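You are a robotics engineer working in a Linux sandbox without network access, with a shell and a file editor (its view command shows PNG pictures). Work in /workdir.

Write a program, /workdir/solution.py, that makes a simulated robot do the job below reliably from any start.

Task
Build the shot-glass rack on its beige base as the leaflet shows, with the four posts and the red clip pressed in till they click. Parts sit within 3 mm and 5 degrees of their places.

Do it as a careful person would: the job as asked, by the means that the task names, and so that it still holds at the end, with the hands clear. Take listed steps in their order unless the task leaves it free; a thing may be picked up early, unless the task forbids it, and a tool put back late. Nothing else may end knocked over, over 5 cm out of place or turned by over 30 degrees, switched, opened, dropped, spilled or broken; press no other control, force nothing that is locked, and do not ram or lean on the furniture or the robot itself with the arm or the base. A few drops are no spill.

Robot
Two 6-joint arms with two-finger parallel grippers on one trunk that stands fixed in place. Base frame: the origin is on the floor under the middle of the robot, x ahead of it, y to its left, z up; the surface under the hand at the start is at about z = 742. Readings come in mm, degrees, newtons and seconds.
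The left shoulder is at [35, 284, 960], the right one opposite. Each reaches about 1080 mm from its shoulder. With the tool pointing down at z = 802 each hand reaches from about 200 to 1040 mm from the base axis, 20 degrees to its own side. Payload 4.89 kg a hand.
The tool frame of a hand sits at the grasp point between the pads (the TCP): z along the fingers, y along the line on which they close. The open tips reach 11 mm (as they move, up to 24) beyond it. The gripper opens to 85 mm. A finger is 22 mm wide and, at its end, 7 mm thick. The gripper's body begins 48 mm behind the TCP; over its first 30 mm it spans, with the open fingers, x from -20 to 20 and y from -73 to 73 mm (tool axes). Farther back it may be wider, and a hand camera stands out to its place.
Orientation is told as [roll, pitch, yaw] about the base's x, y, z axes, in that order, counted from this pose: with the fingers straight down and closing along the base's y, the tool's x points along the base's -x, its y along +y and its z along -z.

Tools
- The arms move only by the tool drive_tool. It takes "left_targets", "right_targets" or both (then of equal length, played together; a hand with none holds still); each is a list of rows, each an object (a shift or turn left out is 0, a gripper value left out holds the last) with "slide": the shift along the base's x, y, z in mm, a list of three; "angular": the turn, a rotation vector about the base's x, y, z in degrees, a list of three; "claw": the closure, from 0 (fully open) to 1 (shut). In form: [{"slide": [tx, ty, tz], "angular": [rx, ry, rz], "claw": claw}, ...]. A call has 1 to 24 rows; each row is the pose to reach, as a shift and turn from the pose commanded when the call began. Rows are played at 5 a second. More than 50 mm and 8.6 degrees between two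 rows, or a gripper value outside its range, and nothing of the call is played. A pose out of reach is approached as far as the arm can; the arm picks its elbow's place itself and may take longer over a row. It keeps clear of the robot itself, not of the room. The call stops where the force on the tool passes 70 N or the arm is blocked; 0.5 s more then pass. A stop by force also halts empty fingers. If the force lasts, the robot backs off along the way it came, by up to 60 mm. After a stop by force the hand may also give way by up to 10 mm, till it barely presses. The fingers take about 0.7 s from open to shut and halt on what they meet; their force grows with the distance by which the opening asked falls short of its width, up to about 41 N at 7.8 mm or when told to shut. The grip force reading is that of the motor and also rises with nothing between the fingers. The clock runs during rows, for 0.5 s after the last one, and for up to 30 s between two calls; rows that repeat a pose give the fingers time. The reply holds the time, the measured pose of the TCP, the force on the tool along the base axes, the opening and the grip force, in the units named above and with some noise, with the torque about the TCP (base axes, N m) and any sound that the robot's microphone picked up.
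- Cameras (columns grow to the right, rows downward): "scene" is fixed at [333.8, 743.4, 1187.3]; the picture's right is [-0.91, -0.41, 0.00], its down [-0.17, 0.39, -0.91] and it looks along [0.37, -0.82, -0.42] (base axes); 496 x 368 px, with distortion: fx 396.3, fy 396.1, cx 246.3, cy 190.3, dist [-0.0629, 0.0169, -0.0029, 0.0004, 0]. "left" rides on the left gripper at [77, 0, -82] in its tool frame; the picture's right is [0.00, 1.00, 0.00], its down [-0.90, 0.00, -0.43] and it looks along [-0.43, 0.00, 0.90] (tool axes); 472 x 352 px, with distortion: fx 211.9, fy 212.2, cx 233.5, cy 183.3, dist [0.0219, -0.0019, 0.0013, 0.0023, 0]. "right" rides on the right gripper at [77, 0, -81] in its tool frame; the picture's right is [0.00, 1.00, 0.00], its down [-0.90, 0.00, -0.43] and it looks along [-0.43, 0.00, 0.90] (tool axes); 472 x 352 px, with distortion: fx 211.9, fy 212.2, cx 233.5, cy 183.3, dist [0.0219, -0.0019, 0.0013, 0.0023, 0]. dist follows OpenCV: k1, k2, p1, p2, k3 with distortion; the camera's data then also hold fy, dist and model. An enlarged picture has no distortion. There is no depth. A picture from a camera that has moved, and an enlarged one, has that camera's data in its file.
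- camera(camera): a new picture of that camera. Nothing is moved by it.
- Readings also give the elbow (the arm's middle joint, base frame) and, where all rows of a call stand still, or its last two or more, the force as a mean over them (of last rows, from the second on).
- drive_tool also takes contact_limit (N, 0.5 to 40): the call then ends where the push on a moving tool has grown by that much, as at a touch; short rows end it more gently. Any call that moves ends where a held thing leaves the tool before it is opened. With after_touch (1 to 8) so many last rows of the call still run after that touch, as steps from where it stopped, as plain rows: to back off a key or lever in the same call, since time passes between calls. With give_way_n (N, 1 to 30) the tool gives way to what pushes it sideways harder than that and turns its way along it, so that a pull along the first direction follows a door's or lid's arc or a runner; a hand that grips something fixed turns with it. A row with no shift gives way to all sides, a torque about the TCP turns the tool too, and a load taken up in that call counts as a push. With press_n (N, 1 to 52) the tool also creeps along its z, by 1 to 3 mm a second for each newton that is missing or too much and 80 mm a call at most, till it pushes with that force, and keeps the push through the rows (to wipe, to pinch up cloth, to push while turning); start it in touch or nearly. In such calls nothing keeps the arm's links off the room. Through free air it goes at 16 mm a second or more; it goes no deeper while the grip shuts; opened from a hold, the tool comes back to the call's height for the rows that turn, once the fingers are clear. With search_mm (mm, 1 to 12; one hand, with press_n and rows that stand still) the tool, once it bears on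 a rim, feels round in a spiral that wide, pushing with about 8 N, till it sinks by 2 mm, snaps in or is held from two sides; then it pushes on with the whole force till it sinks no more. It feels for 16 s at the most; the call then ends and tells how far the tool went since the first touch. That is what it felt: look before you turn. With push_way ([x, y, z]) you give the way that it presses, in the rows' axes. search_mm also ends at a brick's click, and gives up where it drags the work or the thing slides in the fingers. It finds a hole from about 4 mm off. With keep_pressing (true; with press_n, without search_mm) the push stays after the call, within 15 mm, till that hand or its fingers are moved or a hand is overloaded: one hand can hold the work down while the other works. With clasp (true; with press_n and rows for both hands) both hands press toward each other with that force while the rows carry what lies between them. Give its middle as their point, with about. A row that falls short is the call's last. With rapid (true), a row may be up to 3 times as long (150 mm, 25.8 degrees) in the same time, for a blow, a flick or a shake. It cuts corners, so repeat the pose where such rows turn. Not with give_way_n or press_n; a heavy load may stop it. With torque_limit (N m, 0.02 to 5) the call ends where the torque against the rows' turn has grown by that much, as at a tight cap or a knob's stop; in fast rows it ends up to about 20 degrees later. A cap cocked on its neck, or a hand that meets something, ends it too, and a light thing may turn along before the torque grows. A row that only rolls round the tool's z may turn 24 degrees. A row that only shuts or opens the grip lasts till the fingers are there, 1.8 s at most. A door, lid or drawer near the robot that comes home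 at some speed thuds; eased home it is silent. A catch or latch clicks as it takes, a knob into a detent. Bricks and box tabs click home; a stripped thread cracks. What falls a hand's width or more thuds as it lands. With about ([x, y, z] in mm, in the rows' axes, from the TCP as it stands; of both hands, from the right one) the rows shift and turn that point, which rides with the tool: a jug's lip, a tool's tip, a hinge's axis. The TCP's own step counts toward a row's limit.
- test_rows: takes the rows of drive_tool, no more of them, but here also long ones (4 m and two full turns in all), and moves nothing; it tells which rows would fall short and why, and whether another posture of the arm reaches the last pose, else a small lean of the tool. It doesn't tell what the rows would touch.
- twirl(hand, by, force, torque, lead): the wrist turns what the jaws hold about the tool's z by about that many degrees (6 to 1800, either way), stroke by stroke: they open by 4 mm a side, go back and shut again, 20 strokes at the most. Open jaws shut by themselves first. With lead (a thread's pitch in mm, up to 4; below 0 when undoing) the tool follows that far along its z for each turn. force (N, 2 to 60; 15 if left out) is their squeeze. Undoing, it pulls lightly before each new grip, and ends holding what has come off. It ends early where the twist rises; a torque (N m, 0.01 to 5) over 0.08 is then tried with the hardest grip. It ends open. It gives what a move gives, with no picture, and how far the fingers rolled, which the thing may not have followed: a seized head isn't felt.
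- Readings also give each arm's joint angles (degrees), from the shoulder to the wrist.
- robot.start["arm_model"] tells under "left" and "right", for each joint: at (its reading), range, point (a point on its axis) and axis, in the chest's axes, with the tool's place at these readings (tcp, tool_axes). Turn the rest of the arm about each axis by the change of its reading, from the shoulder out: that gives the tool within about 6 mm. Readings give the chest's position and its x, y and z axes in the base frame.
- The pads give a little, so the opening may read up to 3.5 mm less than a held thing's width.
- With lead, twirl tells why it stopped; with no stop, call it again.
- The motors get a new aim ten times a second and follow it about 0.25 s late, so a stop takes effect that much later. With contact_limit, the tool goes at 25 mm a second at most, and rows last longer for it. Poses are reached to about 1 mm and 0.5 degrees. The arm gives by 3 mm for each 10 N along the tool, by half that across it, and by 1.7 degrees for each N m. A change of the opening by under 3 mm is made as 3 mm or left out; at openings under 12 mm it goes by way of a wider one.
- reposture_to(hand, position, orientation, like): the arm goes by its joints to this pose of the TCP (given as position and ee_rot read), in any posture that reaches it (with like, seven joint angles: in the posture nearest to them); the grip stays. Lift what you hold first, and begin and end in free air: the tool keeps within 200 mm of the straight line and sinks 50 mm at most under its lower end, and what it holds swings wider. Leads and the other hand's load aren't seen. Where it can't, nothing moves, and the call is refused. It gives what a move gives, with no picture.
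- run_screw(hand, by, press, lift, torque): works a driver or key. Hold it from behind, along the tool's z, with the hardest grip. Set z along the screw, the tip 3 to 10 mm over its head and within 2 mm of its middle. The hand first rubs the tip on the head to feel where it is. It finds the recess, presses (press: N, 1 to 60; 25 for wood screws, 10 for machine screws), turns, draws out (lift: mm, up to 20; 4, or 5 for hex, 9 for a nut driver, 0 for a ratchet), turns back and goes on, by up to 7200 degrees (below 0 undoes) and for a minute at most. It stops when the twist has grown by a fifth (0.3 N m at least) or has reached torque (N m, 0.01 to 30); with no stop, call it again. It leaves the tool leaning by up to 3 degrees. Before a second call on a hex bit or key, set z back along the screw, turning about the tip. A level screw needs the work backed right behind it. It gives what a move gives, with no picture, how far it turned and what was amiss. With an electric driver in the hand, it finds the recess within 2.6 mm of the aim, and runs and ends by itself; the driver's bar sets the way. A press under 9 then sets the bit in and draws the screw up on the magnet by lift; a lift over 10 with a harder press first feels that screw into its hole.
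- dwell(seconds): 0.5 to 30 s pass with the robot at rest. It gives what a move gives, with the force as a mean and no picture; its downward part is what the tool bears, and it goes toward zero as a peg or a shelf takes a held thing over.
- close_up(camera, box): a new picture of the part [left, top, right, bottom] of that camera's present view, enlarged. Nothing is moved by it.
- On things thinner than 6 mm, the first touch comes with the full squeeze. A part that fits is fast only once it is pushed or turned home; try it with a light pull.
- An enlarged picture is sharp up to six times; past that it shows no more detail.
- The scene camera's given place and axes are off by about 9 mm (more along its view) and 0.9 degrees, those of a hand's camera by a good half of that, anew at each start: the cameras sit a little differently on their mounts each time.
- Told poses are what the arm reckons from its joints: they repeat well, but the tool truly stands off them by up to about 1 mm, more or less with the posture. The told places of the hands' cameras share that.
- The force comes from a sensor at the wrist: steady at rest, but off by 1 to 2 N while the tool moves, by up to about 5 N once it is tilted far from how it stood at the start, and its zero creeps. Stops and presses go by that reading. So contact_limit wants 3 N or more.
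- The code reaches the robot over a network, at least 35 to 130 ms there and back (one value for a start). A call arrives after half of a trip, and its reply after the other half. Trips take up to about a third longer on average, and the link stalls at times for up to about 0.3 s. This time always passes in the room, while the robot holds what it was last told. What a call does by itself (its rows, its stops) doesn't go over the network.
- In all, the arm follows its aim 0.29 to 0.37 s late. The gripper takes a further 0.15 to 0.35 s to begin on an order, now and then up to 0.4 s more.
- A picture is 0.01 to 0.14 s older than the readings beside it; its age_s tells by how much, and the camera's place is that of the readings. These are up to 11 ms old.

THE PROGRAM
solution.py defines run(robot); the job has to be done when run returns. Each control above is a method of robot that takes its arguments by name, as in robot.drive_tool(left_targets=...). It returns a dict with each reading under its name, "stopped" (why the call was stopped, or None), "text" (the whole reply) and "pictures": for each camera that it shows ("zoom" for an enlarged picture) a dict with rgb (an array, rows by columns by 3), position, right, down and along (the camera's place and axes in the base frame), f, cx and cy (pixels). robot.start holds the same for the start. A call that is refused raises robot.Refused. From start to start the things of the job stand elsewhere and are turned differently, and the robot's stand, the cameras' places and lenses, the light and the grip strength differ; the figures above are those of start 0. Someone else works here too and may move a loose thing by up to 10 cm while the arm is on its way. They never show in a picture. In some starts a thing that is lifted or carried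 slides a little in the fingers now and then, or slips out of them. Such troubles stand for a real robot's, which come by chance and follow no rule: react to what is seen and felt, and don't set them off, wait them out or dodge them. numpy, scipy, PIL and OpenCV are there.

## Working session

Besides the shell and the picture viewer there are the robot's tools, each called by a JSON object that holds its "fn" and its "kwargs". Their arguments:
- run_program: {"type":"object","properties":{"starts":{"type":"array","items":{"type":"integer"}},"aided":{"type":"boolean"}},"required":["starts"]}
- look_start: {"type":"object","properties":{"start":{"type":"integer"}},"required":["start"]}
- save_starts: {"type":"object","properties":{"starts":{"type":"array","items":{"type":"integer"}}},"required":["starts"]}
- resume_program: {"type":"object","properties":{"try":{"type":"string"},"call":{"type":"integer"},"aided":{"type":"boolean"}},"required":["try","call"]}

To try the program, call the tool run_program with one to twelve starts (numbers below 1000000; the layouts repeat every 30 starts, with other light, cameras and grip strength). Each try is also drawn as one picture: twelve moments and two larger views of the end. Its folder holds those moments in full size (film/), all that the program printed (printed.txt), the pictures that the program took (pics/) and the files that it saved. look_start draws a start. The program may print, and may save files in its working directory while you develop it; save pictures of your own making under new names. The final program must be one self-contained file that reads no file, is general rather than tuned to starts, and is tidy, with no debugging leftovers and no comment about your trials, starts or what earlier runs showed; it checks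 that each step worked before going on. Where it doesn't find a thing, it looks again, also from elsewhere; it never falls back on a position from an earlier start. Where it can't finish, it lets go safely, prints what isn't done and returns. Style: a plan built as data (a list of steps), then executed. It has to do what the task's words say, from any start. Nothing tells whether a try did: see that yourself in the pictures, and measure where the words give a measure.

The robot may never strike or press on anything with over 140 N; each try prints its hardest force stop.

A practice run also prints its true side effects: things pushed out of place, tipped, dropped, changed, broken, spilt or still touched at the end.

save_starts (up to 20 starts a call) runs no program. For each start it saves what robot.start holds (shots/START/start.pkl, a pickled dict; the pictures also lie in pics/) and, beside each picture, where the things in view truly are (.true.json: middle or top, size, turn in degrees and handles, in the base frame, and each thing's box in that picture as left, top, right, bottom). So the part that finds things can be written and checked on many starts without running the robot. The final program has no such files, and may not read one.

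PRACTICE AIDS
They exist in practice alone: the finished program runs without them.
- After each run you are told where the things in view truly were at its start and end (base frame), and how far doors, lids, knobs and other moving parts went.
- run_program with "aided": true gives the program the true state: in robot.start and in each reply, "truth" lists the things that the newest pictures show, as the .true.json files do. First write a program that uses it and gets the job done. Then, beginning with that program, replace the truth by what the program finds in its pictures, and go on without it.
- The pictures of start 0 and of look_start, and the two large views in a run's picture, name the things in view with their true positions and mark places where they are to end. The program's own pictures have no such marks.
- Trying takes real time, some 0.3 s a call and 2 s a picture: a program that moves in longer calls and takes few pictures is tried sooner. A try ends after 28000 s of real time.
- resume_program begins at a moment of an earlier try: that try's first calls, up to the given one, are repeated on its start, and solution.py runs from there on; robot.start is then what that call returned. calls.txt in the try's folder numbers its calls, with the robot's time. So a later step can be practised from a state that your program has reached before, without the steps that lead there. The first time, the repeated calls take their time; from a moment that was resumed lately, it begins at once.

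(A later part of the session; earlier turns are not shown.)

```bash
cd /workdir && cat src/c_vision.py
```

```text
# ---------------------------------------------------------------- vision

# Chroma is log(red / green), log(blue / green), against the camera's own grey.
CHROMA = {"beige": (0.08, -0.16), "blue": (-0.6, 0.65), "green": (-0.65, -0.45),
          "red": (1.2, 0.0), "grey": (0, 0)}
# The mix of red, green and blue in which a lit face of each colour stands out.
STANDS_OUT = {"beige": (1.1, 0, -1), "blue": (-0.7, -0.3, 1.05), "green": (-0.5, 1.05, -0.5),
              "red": (1, -0.5, -0.5), "grey": (1, 1, 1)}

# How far a fit may move a thing: shift (mm) and turn (degrees) along and about x, y, z.
FREE = np.array([4, 4, 6, 1, 1, 1.5])
ON_TABLE = np.array([5, 5, 0.05, 0.02, 0.02, 8])
IN_JAWS = np.array([5, 1, 5, 0.7, 4, 0.7])
NEARLY = np.array([2.5, 2.5, 2.5, 0.3, 0.3, 0.4])
SLIDES = sorted(itertools.product((0, -8, 8), [0], (0, 8, 16), [0], range(-28, 29, 7), [0]), key=norm)
SLIDES_UP = [(0, 0, -z, 0, pitch, 0) for z, pitch in [(0, 0), (8, 0), (8, 4), (8, -4), (18, 9), (18, -9)]]
SCATTER = np.vstack([np.zeros(6), np.random.default_rng(0).triangular(-1.3, 0, 1.3, (2500, 6))])


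class Thing:
    """Something of a known kind at a pose, and how well the pictures bore that out.

    Its riders are the things that are fixed to it, with poses in its own frame.
    """

    def __init__(self, kind, T, quality=1, riders=()):
        self.kind, self.pose, self.quality, self.riders = kind, T, quality, riders
        self.shape = KINDS[kind].shape

    @property
    def middle(self):
        return apply(self.pose, self.shape.middle)

    @property
    def pieces(self):
        return [self] + [rider.moved(self.pose) for rider in self.riders]

    def corners(self, margin=0):
        limits = zip(self.shape.low - margin, self.shape.high + margin)
        return apply(self.pose, list(itertools.product(*limits)))

    def clearance(self, other):
        return self.shape.clearance(self.pose, other.shape, other.pose)

    def hides(self, points, eye, grow):
        back = inv(self.pose)
        return self.shape.hides(apply(back, points), apply(back, eye), grow)

    def overlaps(self, other):
        """Whether the two can't both be there."""
        return any(a.shape.distance(apply(inv(a.pose) @ b.pose, b.shape.spots)).min() < 0.5
                   for a, b in ((self, other), (other, self)))

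    def moved(self, T):
        return Thing(self.kind, T @ self.pose, self.quality, self.riders)

    def rated(self, quality):
        return Thing(self.kind, self.pose, quality, self.riders)


def likeness(rgb, colour):
    """From 0 to 1, how well these white-balanced pixels match the colour."""
    logs = np.log(np.maximum(rgb, 0) + 4)
    chroma = logs[..., ::2] - logs[..., 1:2]
    wanted = np.array(CHROMA[colour], np.float32)
    if colour == "grey":
        return np.exp(-(chroma ** 2).sum(-1) / 0.16 ** 2)
    strength = chroma @ wanted / (wanted @ wanted)
    aside = norm(chroma - strength[..., None] * wanted, axis=-1)
    allowed = 0.08 + 0.4 * norm(chroma, axis=-1)
    return np.clip(strength * 2 - 0.3, 0, 1) * np.exp(-(aside / allowed) ** 2)


def told_pose(picture):
    axes = np.c_[picture["right"], picture["down"], picture["along"]]
    T = pose(picture["position"])
    T[:3, :3] = Rotation.from_matrix(axes).as_matrix()
    return T


def white_of(picture):
    pixels = picture["rgb"].reshape(-1, 3).astype(np.float32)
    pixels = pixels[(pixels.min(1) > 40) & (pixels.max(1) < 245)]
    return np.median(pixels / pixels[:, 1:2], axis=0)


class View:
    """A hand camera's picture, free of distortion, with the camera's place."""

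    def __init__(self, picture, arm, other):
        self.arm = arm
        self.told = told_pose(picture)
        self.shift = np.eye(4)
        self.tool = self.told @ inv(arm.mount)
        self.hands = [(gripper_shape(round(arm.gap), whole=False), self.tool),
                      (gripper_shape(round(other.gap)), other.tool)]
        self.f = picture["f"]
        self.K = np.array([[self.f, 0, picture["cx"]], [0, picture.get("fy", self.f), picture["cy"]],
                           [0, 0, 1]])
        image = picture["rgb"].astype(np.float32) / arm.white
        self.size = image.shape[1::-1]
        if "dist" in picture:
            maps = cv2.initUndistortRectifyMap(self.K, np.array(picture["dist"], float), None,
                                               self.K, self.size, cv2.CV_32FC1)
            image = cv2.remap(image, *maps, cv2.INTER_CUBIC, borderMode=cv2.BORDER_REPLICATE)
        self.image = cv2.GaussianBlur(image, (0, 0), 0.7)
        slope = norm(np.diff(self.image[::3], axis=1), axis=2)
        self.grain = max(0.5, float(np.percentile(slope, 35)))

    @property
    def camera(self):
        return self.shift @ self.told @ self.arm.mount_error

    @property
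    def eye(self):
        return self.camera[:3, 3]

    def project(self, points):
        """Pixels and depths of these points."""
        local = apply(inv(self.camera), points)
        return (local @ self.K.T)[:, :2] / np.maximum(local[:, 2:], 1e-3), local[:, 2]

    def sees(self, points, others=()):
        """Which points are in the picture, and not behind the hands or the other things."""
        pixels, depth = self.project(points)
        seen = (depth > 20) & (pixels > 3).all(1) & (pixels < np.array(self.size) - 4).all(1)
        for shape, T in self.hands + [(t.shape, t.pose) for t in others]:
            back = inv(T)
            seen[seen] = ~shape.hides(apply(back, points[seen]), apply(back, self.eye), 0.5)
        return seen

    def sample(self, pixels):
        if not pixels.size:
            return np.zeros((*pixels.shape[:2], 3), np.float32)
        pixels = pixels.astype(np.float32)
        return cv2.remap(self.image, pixels[..., 0], pixels[..., 1], cv2.INTER_CUBIC,
                         borderMode=cv2.BORDER_REPLICATE)

    def colour_match(self, thing, others):
        """How well each of the thing's spots has its colour; NaN for those out of sight."""
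        spots = apply(thing.pose, thing.shape.spots)
        match = likeness(self.sample(self.project(spots)[0][None])[0], thing.shape.colour)
        return np.where(self.sees(spots, [*others, *thing.pieces[1:]]), match, np.nan)

    def visible_marks(self, thing, others):
        """Rows of point, tangent and the change of colour that is expected across the edge."""
        pieces, rows = thing.pieces, []
        for piece in pieces:
            eye = apply(inv(piece.pose), self.eye)
            marks = piece.shape.marks_from(eye)
            sight = unit(eye - marks[:, :3])
            facing = (marks[:, 6:9] * sight).sum(1) > 0.3 * norm(marks[:, 6:9], axis=1) - 1e-6
            facing &= np.abs((marks[:, 3:6] * sight).sum(1)) < 0.93
            marks = marks[facing]
            marks = carried(piece.pose, marks[~piece.shape.hides(marks[:, :3], eye)])
            marks = marks[self.sees(marks[:, :3], [*others, *(p for p in pieces if p is not piece)])]
            rows.append(np.c_[marks[:, :6], marks[:, 9:] * STANDS_OUT[piece.shape.colour]])
        return np.vstack(rows)

    def profiles(self, points, tangents, steps):
        """The colours across an edge at each point, and the way across it in the room."""
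        pixels, depth = self.project(points)
        along = unit(self.project(points + 0.1 * tangents)[0] - pixels)
        across = along[:, ::-1] * (1, -1)
        local = apply(inv(self.camera), points)
        way = np.c_[across, -(across * local[:, :2]).sum(1) / depth] @ self.camera[:3, :3].T
        strip = pixels[:, None] + steps[:, None] * across[:, None]
        return sum(self.sample(strip + k * along[:, None]) for k in (-1.2, 0, 1.2)) / 3, way

    def free(self):
        """1 where the picture shows the room, 0 where it shows a hand."""
        columns, rows = np.meshgrid(*(np.arange(2, n, 4) for n in self.size))
        rays = np.c_[columns.ravel(), rows.ravel(), np.ones(rows.size)] @ inv(self.K).T
        free = self.sees(apply(self.camera, 200 * rays)).reshape(rows.shape)
        return cv2.resize(cv2.erode(free.astype(np.float32), None), self.size)


class Edges:
    """The edges that the views show within reach mm of each visible mark of a thing."""

    def __init__(self, views, thing, others, reach):
        shown = [view.visible_marks(thing, others) for view in views]
        marks = np.vstack(shown)
        self.count = len(marks)
        self.points, tangents, expected = np.split(marks, 3, axis=1)
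        self.lengthwise = np.abs(tangents @ thing.pose[:3, thing.shape.axis]) > 0.99
        if not self.enough:
            return
        owner = np.repeat(np.arange(len(views)), [len(m) for m in shown])
        parts = [(view, owner == k) for k, view in enumerate(views)]
        self.pixel = np.concatenate([view.project(self.points[own])[1] / view.f for view, own in parts])
        half = np.ceil(max(3, reach / np.percentile(self.pixel, 25))) + 1
        steps = np.arange(-half, half + 0.1, 0.5)
        profiles = [view.profiles(self.points[own], tangents[own], steps) for view, own in parts]
        profile, self.way = map(np.concatenate, zip(*profiles))

        change = profile[:, 2:] - profile[:, :-2]
        slope = norm(change, axis=2)
        before, slope, after = slope[:, :-2], slope[:, 1:-1], slope[:, 2:]
        rising = (change[:, 1:-1] * expected[:, None]).sum(2)
        grain = np.array([view.grain for view in views])[owner, None]
        peak = slope * ((slope >= before) & (slope > after) & (rising >= 0) & (slope > 1.5 * grain + 1))
        self.strength = np.sqrt(peak / np.maximum(peak.max(1, keepdims=True), 1e-6))
        between = 0.25 * (before - after) / np.minimum(before - 2 * slope + after, -1e-6)
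        self.offsets = (steps[2:-2] + np.clip(between, -0.5, 0.5)) * self.pixel[:, None]

    @property
    def enough(self):
        return self.count >= 10 and (~self.lengthwise).sum() >= 4

    def jacobian(self, frame):
        """How far each mark moves toward its edge as the thing shifts and turns in the frame."""
        way = self.way @ frame[:3, :3]
        return np.c_[way, np.radians(np.cross(apply(inv(frame), self.points), way))]

    def support(self, shifts):
        """How well the edges bear out each column of shifts of the marks."""
        spread = int(2 * (0.7 / np.median(self.pixel) + 0.6))
        near = np.pad(self.strength.astype(np.float32), ((0, 0), (spread + 1,) * 2))
        near = cv2.blur(cv2.dilate(near, np.ones((1, 2 * spread + 1))), (spread | 1, 1))
        index = np.round(2 * shifts / self.pixel[:, None]).astype(int) + near.shape[1] // 2
        found = np.take_along_axis(near, np.clip(index, 0, near.shape[1] - 1), 1)
        return sum(found[group].mean(0) for group in self.groups())

    def nearest(self, window):
        """For each mark, the offset and strength of the best edge within the window."""
        window = np.maximum(window, 0.3 + 0.5 * self.pixel[:, None])
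        strength = self.strength * (np.abs(self.offsets) < window)
        best = np.arange(self.count), (strength * np.exp(-(self.offsets / window) ** 2)).argmax(1)
        return self.offsets[best], strength[best]

    def groups(self):
        """The marks along the shape's axis and those across it, as far as there are enough."""
        return [group for group in (self.lengthwise, ~self.lengthwise) if group.sum() > 3]


def fit(thing, views, freedom=ON_TABLE, others=(), axes=np.eye(3)):
    """Moves a thing, within its freedom about these axes, until its edges meet the views'.

    The quality is the share of marks that found their edge, along the shape's axis or across
    it, whichever is less, lowered where the colour is wrong.
    """
    frame = pose(thing.middle)
    frame[:3, :3] = axes
    reach = freedom[:3].max()
    edges = Edges(views, thing, others, 1.5 * reach)
    if not edges.enough:
        return thing.rated(0)
    limits = np.minimum(freedom, np.repeat([reach, np.degrees(reach / thing.shape.radius)], 3))
    trials = SCATTER * limits
    v = trials[edges.support(edges.jacobian(frame) @ trials.T).argmax()].copy()
    for window in (2, 1.3, 0.9, 0.7, None):
        moved = thing.moved(frame @ from_vector(v) @ inv(frame))
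        edges = Edges(views, moved, others, 2.5)
        if not edges.enough:
            return thing.rated(0)
        offset, strength = edges.nearest(window or 0)
        if window is None:
            break
        jacobian, noise = edges.jacobian(frame @ pose(v[:3])), 0.15 + 0.3 * edges.pixel
        step = np.zeros(6)
        for scale in (1, 0.5, 0.25):
            miss = (offset - jacobian @ step) / np.maximum(noise, window * scale)
            weight = 0.2 * strength / noise ** 2 / (1 + miss ** 2) ** 2
            normal = jacobian.T @ (jacobian * weight[:, None]) + np.diag(freedom ** -2.0)
            step = np.linalg.solve(normal, jacobian.T @ (weight * offset) - v / freedom ** 2)
        v += step
    quality = min(strength[group].sum() / (group.sum() + 2) for group in edges.groups())
    match = np.array([view.colour_match(moved, others) for view in views])
    match = np.sort(np.nanmean(match[:, ~np.isnan(match).all(0)], axis=0))
    worst = match[:1 + len(match) // 6]
    return moved.rated(quality * min(1, 0.1 + 2.5 * worst.mean()) if len(worst) else quality)


def best_of(things):
    return max(things, key=lambda thing: thing.quality, default=None)


def search(thing, views, freedom, others, axes, starts, enough=0.6):
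    """The best fit from these shifts and turns of the thing, tried until one is good enough."""
    frame = pose(thing.middle)
    frame[:3, :3] = axes
    best = thing.rated(0)
    for start in starts:
        found = thing.moved(frame @ from_vector(start) @ inv(frame))
        for _ in range(3):
            before, found = found, fit(found, views, freedom, others, axes)
            best = best_of([best, found])
            if found.quality < 0.25 or norm(found.corners() - before.corners(), axis=1).max() < 3:
                break
        if best.quality > enough:
            break
    return best


def template(thing):
    """The marks (points and angles, in two groups) and the spots that show from above."""
    marks = np.vstack([carried(piece.pose, piece.shape.marks_from(apply(inv(piece.pose), (0, 0, 1e4))))
                       for piece in thing.pieces])
    points, tangents, normals = np.split(marks[:, :9], 3, axis=1)
    eyes = [(x, y, 1e4) for x in (-2e3, 2e3) for y in (-2e3, 2e3)]
    shown = sum(~np.any([piece.hides(points, eye, -0.5) for piece in thing.pieces], axis=0)
                for eye in eyes) >= 3
    shown &= (np.abs(tangents[:, 2]) < 0.9) & (normals[:, 2] > norm(normals, axis=1) - 0.1)
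    angles = np.degrees(np.arctan2(tangents[:, 1], tangents[:, 0]))
    lengthwise = np.abs(tangents @ thing.pose[:3, thing.shape.axis]) > 0.99
    groups = []
    for group in (shown & lengthwise, shown & ~lengthwise):
        keep = np.random.default_rng(0).permutation(np.flatnonzero(group))[:70]
        groups += [(points[keep], angles[keep])] * bool(len(keep))
    spots = apply(thing.pose, thing.shape.spots)
    for rider in thing.pieces[1:]:
        spots = spots[~rider.hides(spots, (0, 0, 1e4), 0)]
    return groups, spots


class TopView:
    """The views merged into maps of the table from above, one for each height."""

    CELL = 2.0
    BORDER = 120

    def __init__(self, views, table, low, high):
        self.views, self.table = views, table
        self.cells = np.ceil((np.array(high) - low) / self.CELL).astype(int)
        self.origin = np.array(low, float)
        self.layers, self.maps = {}, {}

    def layer(self, height):
        """Edge directions (as doubled angles) and colours in the plane at this height."""
        if height not in self.layers:
            size = tuple(self.cells + 2 * self.BORDER)
            corner = self.origin - self.BORDER * self.CELL
            plane = np.array([[self.CELL, 0, corner[0]], [0, self.CELL, corner[1]],
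                              [0, 0, self.table + height], [0, 0, 1]])
            x, y = (corner[k] + self.CELL * np.arange(size[k], dtype=np.float32) for k in (0, 1))
            total, weights = 0, 1e-6
            for view in self.views:
                drop = view.eye[2] - self.table - height
                shrink = min(1, 1.3 * drop / view.f / self.CELL)
                source = np.dstack([view.image, view.free])
                if shrink < 0.9:
                    source = cv2.GaussianBlur(source, (0, 0), 0.5 / shrink)
                warp = view.K @ inv(view.camera)[:3] @ plane
                flat = cv2.warpPerspective(source, warp, size,
                                           flags=cv2.INTER_LINEAR | cv2.WARP_INVERSE_MAP)
                rgb = np.ascontiguousarray(flat[..., :3])
                gx, gy = (cv2.Sobel(rgb, -1, k, 1 - k, scale=1 / 8) for k in (1, 0))
                xx, yy, xy = (cv2.transform(g, np.ones((1, 3))) for g in (gx * gx, gy * gy, gx * gy))
                energy = xx + yy + np.float32((1.5 * view.grain + 3) ** 2)
                slant = ((x - view.eye[0]) ** 2 + (y[:, None] - view.eye[1]) ** 2) / drop ** 2
                weight = (cv2.erode(flat[..., 3], None) * (slant < 1.7) / (1 + slant) ** 3 / shrink
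                          * (drop > 50)).astype(np.float32)
                total = total + weight[..., None] * np.dstack([(yy - xx) / energy, -2 * xy / energy, rgb])
                weights = weights + weight
            self.layers[height] = total / weights[..., None]
        return self.layers[height]

    def response(self, height, wanted):
        """Where an edge runs at the wanted angle, or where the wanted colour shows."""
        key = (round(height / 4) * 4, wanted)
        if key not in self.maps:
            layer = self.layer(key[0])
            if wanted in CHROMA:
                found = likeness(layer[..., 2:], wanted)
            else:
                angle = np.radians(2 * wanted)
                found = layer[..., :2] @ np.float32([np.cos(angle), np.sin(angle)])
                found = (found + cv2.dilate(found, cv2.getStructuringElement(cv2.MORPH_CROSS, (3, 3)))) / 2
            self.maps[key] = found.astype(np.float32)
        return self.maps[key]

    def average(self, points, wanted):
        total = np.zeros(self.cells[::-1], np.float32)
        for point, what in zip(points, wanted):
            column, row = np.round(point[:2] / self.CELL).astype(int) + self.BORDER
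            total += self.response(point[2], what)[row:row + len(total), column:column + total.shape[1]]
        return np.maximum(total / len(points), 0)

    def guesses(self, resting, yaws, count, taken=()):
        """A thing that rests at the origin, at the places where it matches best outside taken."""
        groups, spots = template(resting)
        best, best_yaw = np.zeros((2, *self.cells[::-1]), np.float32)
        for yaw in yaws:
            turned = turn(yaw=yaw)
            score = self.average(apply(turned, spots), itertools.repeat(resting.shape.colour))
            for points, angles in groups:
                wanted = np.round((angles + yaw) / 15) % 12 * 15
                score *= np.sqrt(self.average(apply(turned, points), wanted))
            best_yaw[score > best] = yaw
            best = np.maximum(best, score)
        self.maps.clear()
        for thing in taken:
            outline = np.round((thing.corners()[:, :2] - self.origin) / self.CELL).astype(np.int32)
            cv2.fillConvexPoly(best, cv2.convexHull(outline), 0)
        found = []
        while len(found) < count and best.max() > 0.1:
            row, column = np.unravel_index(best.argmax(), best.shape)
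            x, y = self.origin + self.CELL * np.array([column, row])
            found.append(resting.moved(pose((x, y, self.table), (0, 0, best_yaw[row, column]))))
            cv2.circle(best, (int(column), int(row)), 6, 0, -1)
        return found

    def confirm(self, thing, others=()):
        """Fits a thing in the views that show it most sharply; two of them have to agree."""
        def sharpness(view):
            return min(1, view.f / norm(view.eye - thing.middle))

        def merit(view):
            return view.sees(thing.corners()).mean() ** 2 * view.f / norm(view.eye - thing.middle) ** 2

        views = sorted(self.views, key=merit)[-3:]
        fits = [fit(thing, [view], others=others) for view in views]
        shares = [t.quality * (view.sees(t.corners()).mean() * sharpness(view)) ** 0.3
                  for t, view in zip(fits, views)]
        return fits[np.argmax(shares)].rated(np.mean(sorted(shares)[-2:]))

    def find(self, kind, taken):
        """Where things of this kind may rest on the table, outside the things in taken."""
        found = []
        for rest in KINDS[kind].rests:
            for guess in self.guesses(Thing(kind, rest.pose), rest.yaws, 4 * KINDS[kind].count, taken):
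                found.append(self.confirm(guess))
                if np.ptp(rest.yaws) > 180:
                    turned = guess.pose @ inv(rest.pose) @ turn(yaw=180) @ rest.pose
                    found.append(self.confirm(Thing(kind, turned)))
        return found

    def find_near(self, thing, span, step, count=3):
        """The best guesses for a thing on the table that has turned by no more than span."""
        yaw = np.degrees(np.arctan2(thing.pose[1, 0], thing.pose[0, 0]))
        return self.guesses(thing.moved(inv(thing.pose)), yaw + np.arange(-span, span + 1, step), count)


def sight_base(view, base):
    """Where the base seems to be in the view of a camera whose mounting is not known yet."""
    middle, best = base.pose[:2, 3], base.rated(0)
    for height in base.pose[2, 3] + np.array([0, 7, -7, 14, -14, 21, -21]):
        guesses = TopView([view], height, middle - 36, middle + 36).find_near(base, 4.5, 1.5, 1)
        best = best_of([best] + [fit(guess, [view], FREE) for guess in guesses])
        if best.quality > 0.85:
            break
    return best


def calibrate(arms, views, base):
    """Sets the cameras' mounting errors so that all views put the base at one place."""
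    sightings = [(view, sight_base(view, base)) for view in views]
    sightings = [(view, inv(view.camera) @ t.pose) for view, t in sightings if t.quality > 0.6]
    if any(sum(view.arm is arm for view, _ in sightings) < 2 for arm in arms):
        raise Trouble("the base does not show clearly enough to calibrate the cameras")
    points = np.array([(x, y, 42) for x, y in CORNERS])

    def unpack(x, arm):
        own = x[1:].reshape(2, 9)[arms.index(arm)]
        return own[:6], base.pose @ pose((own[6], own[7], x[0]), (0, 0, own[8]))

    def misses(x):
        found = [x[:1] / 2] + [unpack(x, arm)[0] / np.repeat([6, 0.6], 3) for arm in arms]
        for view, sighting in sightings:
            error, T = unpack(x, view.arm)
            seen = view.told @ from_vector(error) @ sighting
            found.append(2 * (apply(seen, points) - apply(T, points)).ravel())
        return np.concatenate(found)

    x = least_squares(misses, np.zeros(19)).x
    if np.abs(misses(x)[13:]).max() > 5:
        raise Trouble("the views of the base do not agree")
    for arm in arms:
        error, T = unpack(x, arm)
        arm.mount_error = from_vector(error)
    ends = [Thing("base", T @ turn(yaw=end)) for end in (0, 180)]
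    return max(ends, key=lambda base: sum(fit(base, [view]).quality for view in views))
```

```bash
cd /workdir && cat src/d_arms.py src/e_grasps.py
```

```text
# ---------------------------------------------------------------- arms

FLIP = turn(pitch=180)
WRIST_BACK, WRIST_ASIDE, WRIST_LINK = 242, 134, 100
STRETCH_RANGE, ROLL_LIMIT = (250, 806), 168


def tool_pose(xyz, pitch=0, yaw=0):
    return pose(xyz, (0, pitch, yaw)) @ FLIP


class Arm:
    """One arm's readings, geometry, camera and load."""

    def __init__(self, name, start):
        self.name = name
        self.side = 1 if name == "left" else -1
        self.shoulder = np.add(start["chest position"], (60, 420 * self.side, 0))
        self.home = tool_pose((380, 450 * self.side, 1100))
        self.read(start)
        picture = start["pictures"][name]
        self.mount = inv(self.tool) @ told_pose(picture)
        self.mount_error = np.eye(4)
        self.white = white_of(picture)
        self.frame = np.array(picture["rgb"].shape[1::-1])
        self.focal, self.centre = picture["f"], (picture["cx"], picture["cy"])
        self.load = self.grasp = None

    def read(self, reply):
        self.tool = pose(reply[f"{self.name}_position"], reply[f"{self.name}_ee_rot"]) @ FLIP
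        self.gap = reply[f"{self.name}_finger_gap"]

    @property
    def held(self):
        """The load, with its pose in the room."""
        return self.load.moved(self.tool)

    def solids(self, T):
        """The shapes and poses of the hand and its load, were the tool at T."""
        load = [(self.load.shape, T @ self.load.pose)] if self.load else []
        return [(gripper_shape(round(self.gap)), T)] + load

    def wrist(self, position, pointing):
        """How far the arm stretches, and the tool's x and y axes when its last joint is at 0."""
        x, y, z = position - WRIST_BACK * pointing - self.shoulder
        aside = np.arcsin(min(1, WRIST_ASIDE / np.hypot(x, y)))
        heading = np.arctan2(y, x) + self.side * aside
        across = np.array([-np.sin(heading), np.cos(heading), 0])
        link = unit(np.cross(pointing, across))
        stretch = norm((x, y, z) + self.side * WRIST_ASIDE * across - WRIST_LINK * link)
        return stretch, -link, np.cross(link, pointing)

    def posture(self, T):
        """The arm's stretch and the roll of its last joint at this tool pose."""
        stretch, x, y = self.wrist(T[:3, 3], T[:3, 2])
        return stretch, np.degrees(np.arctan2(T[:3, 0] @ y, T[:3, 0] @ x))

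    def reaches(self, T):
        stretch, roll = self.posture(T)
        return STRETCH_RANGE[0] < stretch < STRETCH_RANGE[1] and abs(roll) < ROLL_LIMIT

    def within_reach(self, T):
        """The pose, drawn toward the shoulder as far as is needed to reach it."""
        while self.posture(T)[0] > STRETCH_RANGE[1]:
            T = pose(8 * unit((self.shoulder - T[:3, 3]) * (1, 1, 0))) @ T
        return T

    def path(self, start, goal, count):
        """Poses along a straight move, turning the way round that the last joint allows."""
        rolls = self.posture(start)[1], self.posture(goal)[1]
        poses = []
        for t in np.arange(1, count + 1) / count:
            T = start + t * (goal - start)
            T[:3, 2] = unit(T[:3, 2])
            T[:3, 0], T[:3, 1] = self.wrist(T[:3, 3], T[:3, 2])[1:]
            poses.append(T @ turn(yaw=np.interp(t, (0, 1), rolls)))
        return poses

    def rows_needed(self, start, goal, stride):
        poses = [start, *self.path(start, goal, 6)]
        steps = np.array([difference(b, a) for a, b in zip(poses, poses[1:])])
        rows = max(norm(steps[:, :3], axis=1).max() / stride, norm(steps[:, 3:], axis=1).max() / 8)
        return max(1, int(np.ceil(6 * rows)))


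class Hands:
    """Moves the two arms and takes their pictures."""

    def __init__(self, robot):
        self.robot = robot
        self.lost = None
        self.arms = [Arm(name, robot.start) for name in ("left", "right")]

    def other(self, arm):
        return self.arms[arm is self.arms[0]]

    def play(self, paths, claw=None, **options):
        for arm, path in paths.items():
            steps = [difference(T, arm.tool).tolist() for T in path]
            grip = {} if claw is None else {"claw": claw}
            options[f"{arm.name}_targets"] = [{"slide": s[:3], "angular": s[3:], **grip} for s in steps]
        reply = self.robot.drive_tool(**options)
        for arm in self.arms:
            arm.read(reply)
        for arm in self.arms:
            if arm.load and arm.gap < max(1, arm.grasp.width - 5):
                self.lost, arm.load = arm.held, None
                raise Trouble(f"the {self.lost.kind} slipped out of the jaws")
        return reply

    def move(self, goals, stride=48):
        """Moves the given arms straight to their goals, through free air."""
        count = max(arm.rows_needed(arm.tool, goal, stride) for arm, goal in goals.items())
        paths = {arm: arm.path(arm.tool, goal, count) + [goal] for arm, goal in goals.items()}
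        for part in np.array_split(np.arange(count + 1), 1 + count // 20):
            reply = self.play({arm: [path[k] for k in part] for arm, path in paths.items()})
            if reply["stopped"]:
                raise Trouble(reply["stopped"])

    def feel(self, arm, goal, limit=5, stride=4):
        """Moves slowly toward the goal until a touch; gives the distance that is left."""
        count = min(23, arm.rows_needed(arm.tool, goal, stride))
        self.play({arm: arm.path(arm.tool, goal, count) + [goal]}, contact_limit=limit)
        return norm(difference(goal, arm.tool)[:3])

    def press(self, arm, force, sway=0, rows=12):
        """Pushes down, circling with this radius; tells whether something clicked."""
        angles = np.linspace(0, 3 * np.pi, rows - 2)
        path = [pose((sway * np.cos(a), sway * np.sin(a), 0)) @ arm.tool for a in angles]
        reply = self.play({arm: path + [arm.tool] * 2}, press_n=force, push_way=[0, 0, -1])
        return bool(re.search("heard:.*(snap|click)", reply["text"]))

    def set_jaws(self, arm, gap):
        self.play({arm: [arm.tool] * 2}, claw=float(np.clip(1 - gap / 85, 0, 1)))

    def view(self, arm):
        return View(self.robot.camera(camera=arm.name)["pictures"][arm.name], arm, self.other(arm))

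    def close_view(self, arm, points):
        """A picture of these points, as large as it can be."""
        local = apply(inv(arm.tool @ arm.mount @ arm.mount_error), points)
        pixels = arm.focal * local[:, :2] / np.maximum(local[:, 2:], 10) + arm.centre
        low, high = (np.clip(p, 0, arm.frame) for p in (pixels.min(0), pixels.max(0)))
        size = arm.frame * max(1 / 6, *((high - low) / arm.frame))
        if size[0] > 0.9 * arm.frame[0]:
            return self.view(arm)
        corner = np.clip((low + high - size) / 2, 0, arm.frame - size)
        reply = self.robot.close_up(camera=arm.name, box=[*corner.tolist(), *(corner + size).tolist()])
        return View(reply["pictures"]["zoom"], arm, self.other(arm))


# ---------------------------------------------------------------- grasps

X, Y, Z = np.eye(3)
LOOK_BACK = 70
MEETING_POINT = (470, 0, 960)
PASSING_COST = 4


class Grasp:
    """A way to hold a part: the tool's pose in the part's frame.

    The pads close on the centre and their tips reach depth beyond it. Tilt leans the hand
    toward its camera.
    """

    def __init__(self, centre, pointing, camera_side, width, depth, tilt, cost, entries):
        self.frame = pose(centre)
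        self.frame[:3, :3] = np.c_[camera_side, np.cross(pointing, camera_side), pointing]
        self.hand = turn(pitch=-tilt) @ pose((0, 0, depth - fingertip(width)))
        self.pose = self.frame @ self.hand
        self.width, self.opening, self.cost = width, width + entries[0].play, cost
        self.entries = entries
        self.approaches = np.array([self.frame @ turn(roll=e.lean) @ pose((0, e.shift, 0)) @ self.hand
                                    for e in entries])


# How the open hand comes in: with this much play, shifted toward one finger and leaning about
# the part. The part centres and squares up as the jaws close.
Entry = namedtuple("Entry", "cost play shift lean")


def grasps(centre, pointing, camera_sides, width, depths, tilts, shift=0, lean=0, play=12, cost=0):
    """All combinations; the first depth is the best."""
    entries = sorted(Entry((play - gap) / 6 + abs(aside) / 4 + abs(angle) / 12, gap, aside, angle)
                     for gap in (play, 7) for angle in {0, -lean, lean}
                     for aside in {0, *(np.array([-1, -0.5, 0.5, 1]) * shift * (gap == play))})
    return [Grasp(centre, pointing, side, width, depth, tilt, cost + (depths[0] - depth) / 3, entries)
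            for side, depth, tilt in itertools.product(camera_sides, depths, tilts)]


def rail_grasps(offset):
    return grasps((offset, 0, 9), -Z, [X], 22, (7, 4.5, 2), (0, 12, 24), 4, 10, 11)


DIVIDER_GRASPS = grasps((22, 0, 41), -Z, [X], 4, (9,), (0, 12, 24), 4, play=16)
WIDE_TILTS = (0, -12, 12, -24, 24)
GRASPS = {
    "long divider": DIVIDER_GRASPS,
    "short divider": DIVIDER_GRASPS,
    "long rail": rail_grasps(30),
    "short rail": rail_grasps(10),
    "clip": [*grasps((0, 0, 31), -Z, [X], 6, (7, 4), (0, 15, 30), 3, play=10),
             *grasps((0, 0, 7), -Y, [Z, -Z], 36, (8, 5), (0, -18, 18, -36, 36), 4, 10)],
    "post": [*grasps((0, 0, 42), -Z, [X], 20, (10,), (0, 15, 30, 45), 4),
             *grasps((0, 0, 19), -X, [Z, -Z], 20, (8.5, 6, 4), WIDE_TILTS, 8, 10),
             *grasps((0, 0, -1), -X, [Z, -Z], 11, (7, 4), (0,), 4, 10, cost=4)],
}

# One hand's hold on a part at a place. The part's pose is turned as suits the grasp, and the
# tool's pose is given in the part's frame.
Hold = namedtuple("Hold", "cost arm grasp part tool opening")
# The part goes from the giver's to the taker's grasp at these two tool poses.
Passing = namedtuple("Passing", "cost giver taker giving taking offered taken")
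Route = namedtuple("Route", "cost thing pick passings place")


def cheapest(options):
    return min(filter(None, options), key=lambda option: option.cost, default=None)


def symmetries(kind):
    return [turn(yaw=yaw) for yaw in range(0, 360, 30 if kind == "post" else 180)]


def backed(tool, distance):
    return tool @ pose((0, 0, -distance))


def holds(arms, thing, picking):
    """The holds in which the hand points down well enough, cheapest first."""
    found = []
    for symmetry, grasp in itertools.product(symmetries(thing.kind), GRASPS[thing.kind]):
        part = thing.pose @ symmetry
        slants = np.degrees(np.arccos(np.clip(-grasp.approaches[:, :3, 2] @ part[2, :3], -1, 1)))
        for k in np.flatnonzero(slants[:None if picking else 1] < 47):
            entry = grasp.entries[k]
            cost = (slants[k] / 20) ** 2 + entry.cost + grasp.cost * picking
            found += [Hold(cost, arm, grasp, part, grasp.approaches[k], grasp.width + entry.play)
                      for arm in arms]
    return sorted(found, key=lambda hold: hold.cost)


def strain(arm, tool):
    """The cost of the arm's posture, with room to lift the hand."""
    if not (arm.reaches(tool) and arm.reaches(raised(tool, LOOK_BACK))):
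        return np.inf
    stretch, roll = arm.posture(tool)
    return stretch / 800 + max(0, stretch - 770) / 30 + abs(roll) / 250


def tightness(hold, obstacles, table):
    """The cost of the open hand's nearness to other things."""
    tool, hand = hold.part @ hold.tool, gripper_shape(hold.opening)
    if apply(tool, hand.skin)[:, 2].min() < table + 1.2:
        return np.inf
    room = min(hand.clearance(backed(tool, back), t.shape, t.pose, 8)
               for t in obstacles for back in (0, 25))
    return max(0, 5 - room) ** 2 / 5


@functools.cache
def passing(kind, giver, taker, giving, taking):
    """The cheapest way to pass a part on between these grasps, or None."""
    options = []
    for symmetry in symmetries(kind):
        offered, taken = giving.pose, symmetry @ taking.pose
        if abs(offered[:3, 1] @ taken[:3, 1]) > 0.1 or abs(offered[:3, 2] @ taken[:3, 2]) > 0.7:
            continue
        up = -unit(offered[:3, 2] + taken[:3, 2])
        left = unit(taken[:3, 2] - offered[:3, 2]) * giver.side
        part = pose(MEETING_POINT)
        part[:3, :3] = [np.cross(left, up), left, up]
        offered, taken = part @ offered, part @ taken
        if giver.reaches(offered) and taker.reaches(taken):
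            room = gripper_shape(giving.width).clearance(offered, gripper_shape(taking.opening), taken)
            cost = PASSING_COST + max(0, 2 - room) ** 2 + abs(taker.posture(taken)[1]) / 250
            if room > 0.5:
                options.append(Passing(cost, giver, taker, giving, taking, offered, taken))
    return cheapest(options)


class Planner:
    """Finds the ways to take a part to one seat, with one hand or by passing it on."""

    def __init__(self, arms, seat, base, loose, table):
        self.arms, self.kind, self.table = arms, seat.kind, table
        self.obstacles = base.pieces + loose
        self.places, self.known = {}, {}
        for hold in holds(arms, seat, picking=False):
            tool = hold.part @ hold.tool
            blindness = max(0, norm((apply(tool, (77, 0, 0)) - base.middle)[:2]) - 110) / 25
            cost = hold.cost + blindness + strain(hold.arm, tool)
            if cost < 30:
                hold = hold._replace(cost=cost + tightness(hold, self.obstacles, table))
                key = hold.arm, hold.grasp
                self.places[key] = cheapest([hold, self.places.get(key)])

    def onward(self, arm, grasp, passings_left=2):
        """The best route for a part that this arm holds with this grasp, or None."""
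        key = arm, grasp, passings_left
            place = self.places.get((arm, grasp))
            best = place and Route(place.cost, None, None, [], place)
            taker = self.arms[arm is self.arms[0]]
            for taking in GRASPS[self.kind] if passings_left else []:
                rest = taking.cost == 0 and self.onward(taker, taking, passings_left - 1)
                if rest and not (best and best.cost < rest.cost + PASSING_COST):
                    step = passing(self.kind, arm, taker, grasp, taking)
                    best = cheapest([best, step and rest._replace(
                        cost=rest.cost + step.cost, passings=[step, *rest.passings])])
            self.known[key] = best

    def route(self, thing):
        """The best route for a thing from where it rests, or None."""
        obstacles = [t for t in self.obstacles if t is not thing]
        least = min((place.cost for place in self.places.values()), default=np.inf)
        best = Route(60, thing, None, [], None)
        for pick in holds(self.arms, thing, picking=True):
            limit = best.cost - least - PASSING_COST * ((pick.arm, pick.grasp) not in self.places)
            cost = pick.cost
            if cost < limit:
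                cost += strain(pick.arm, pick.part @ pick.tool)
            if cost < limit:
                cost += tightness(pick, obstacles, self.table)
            rest = cost < limit and self.onward(pick.arm, pick.grasp)
            if rest:
                best = cheapest([best, rest._replace(cost=cost + rest.cost, thing=thing, pick=pick)])
        return best if best.pick else None
```

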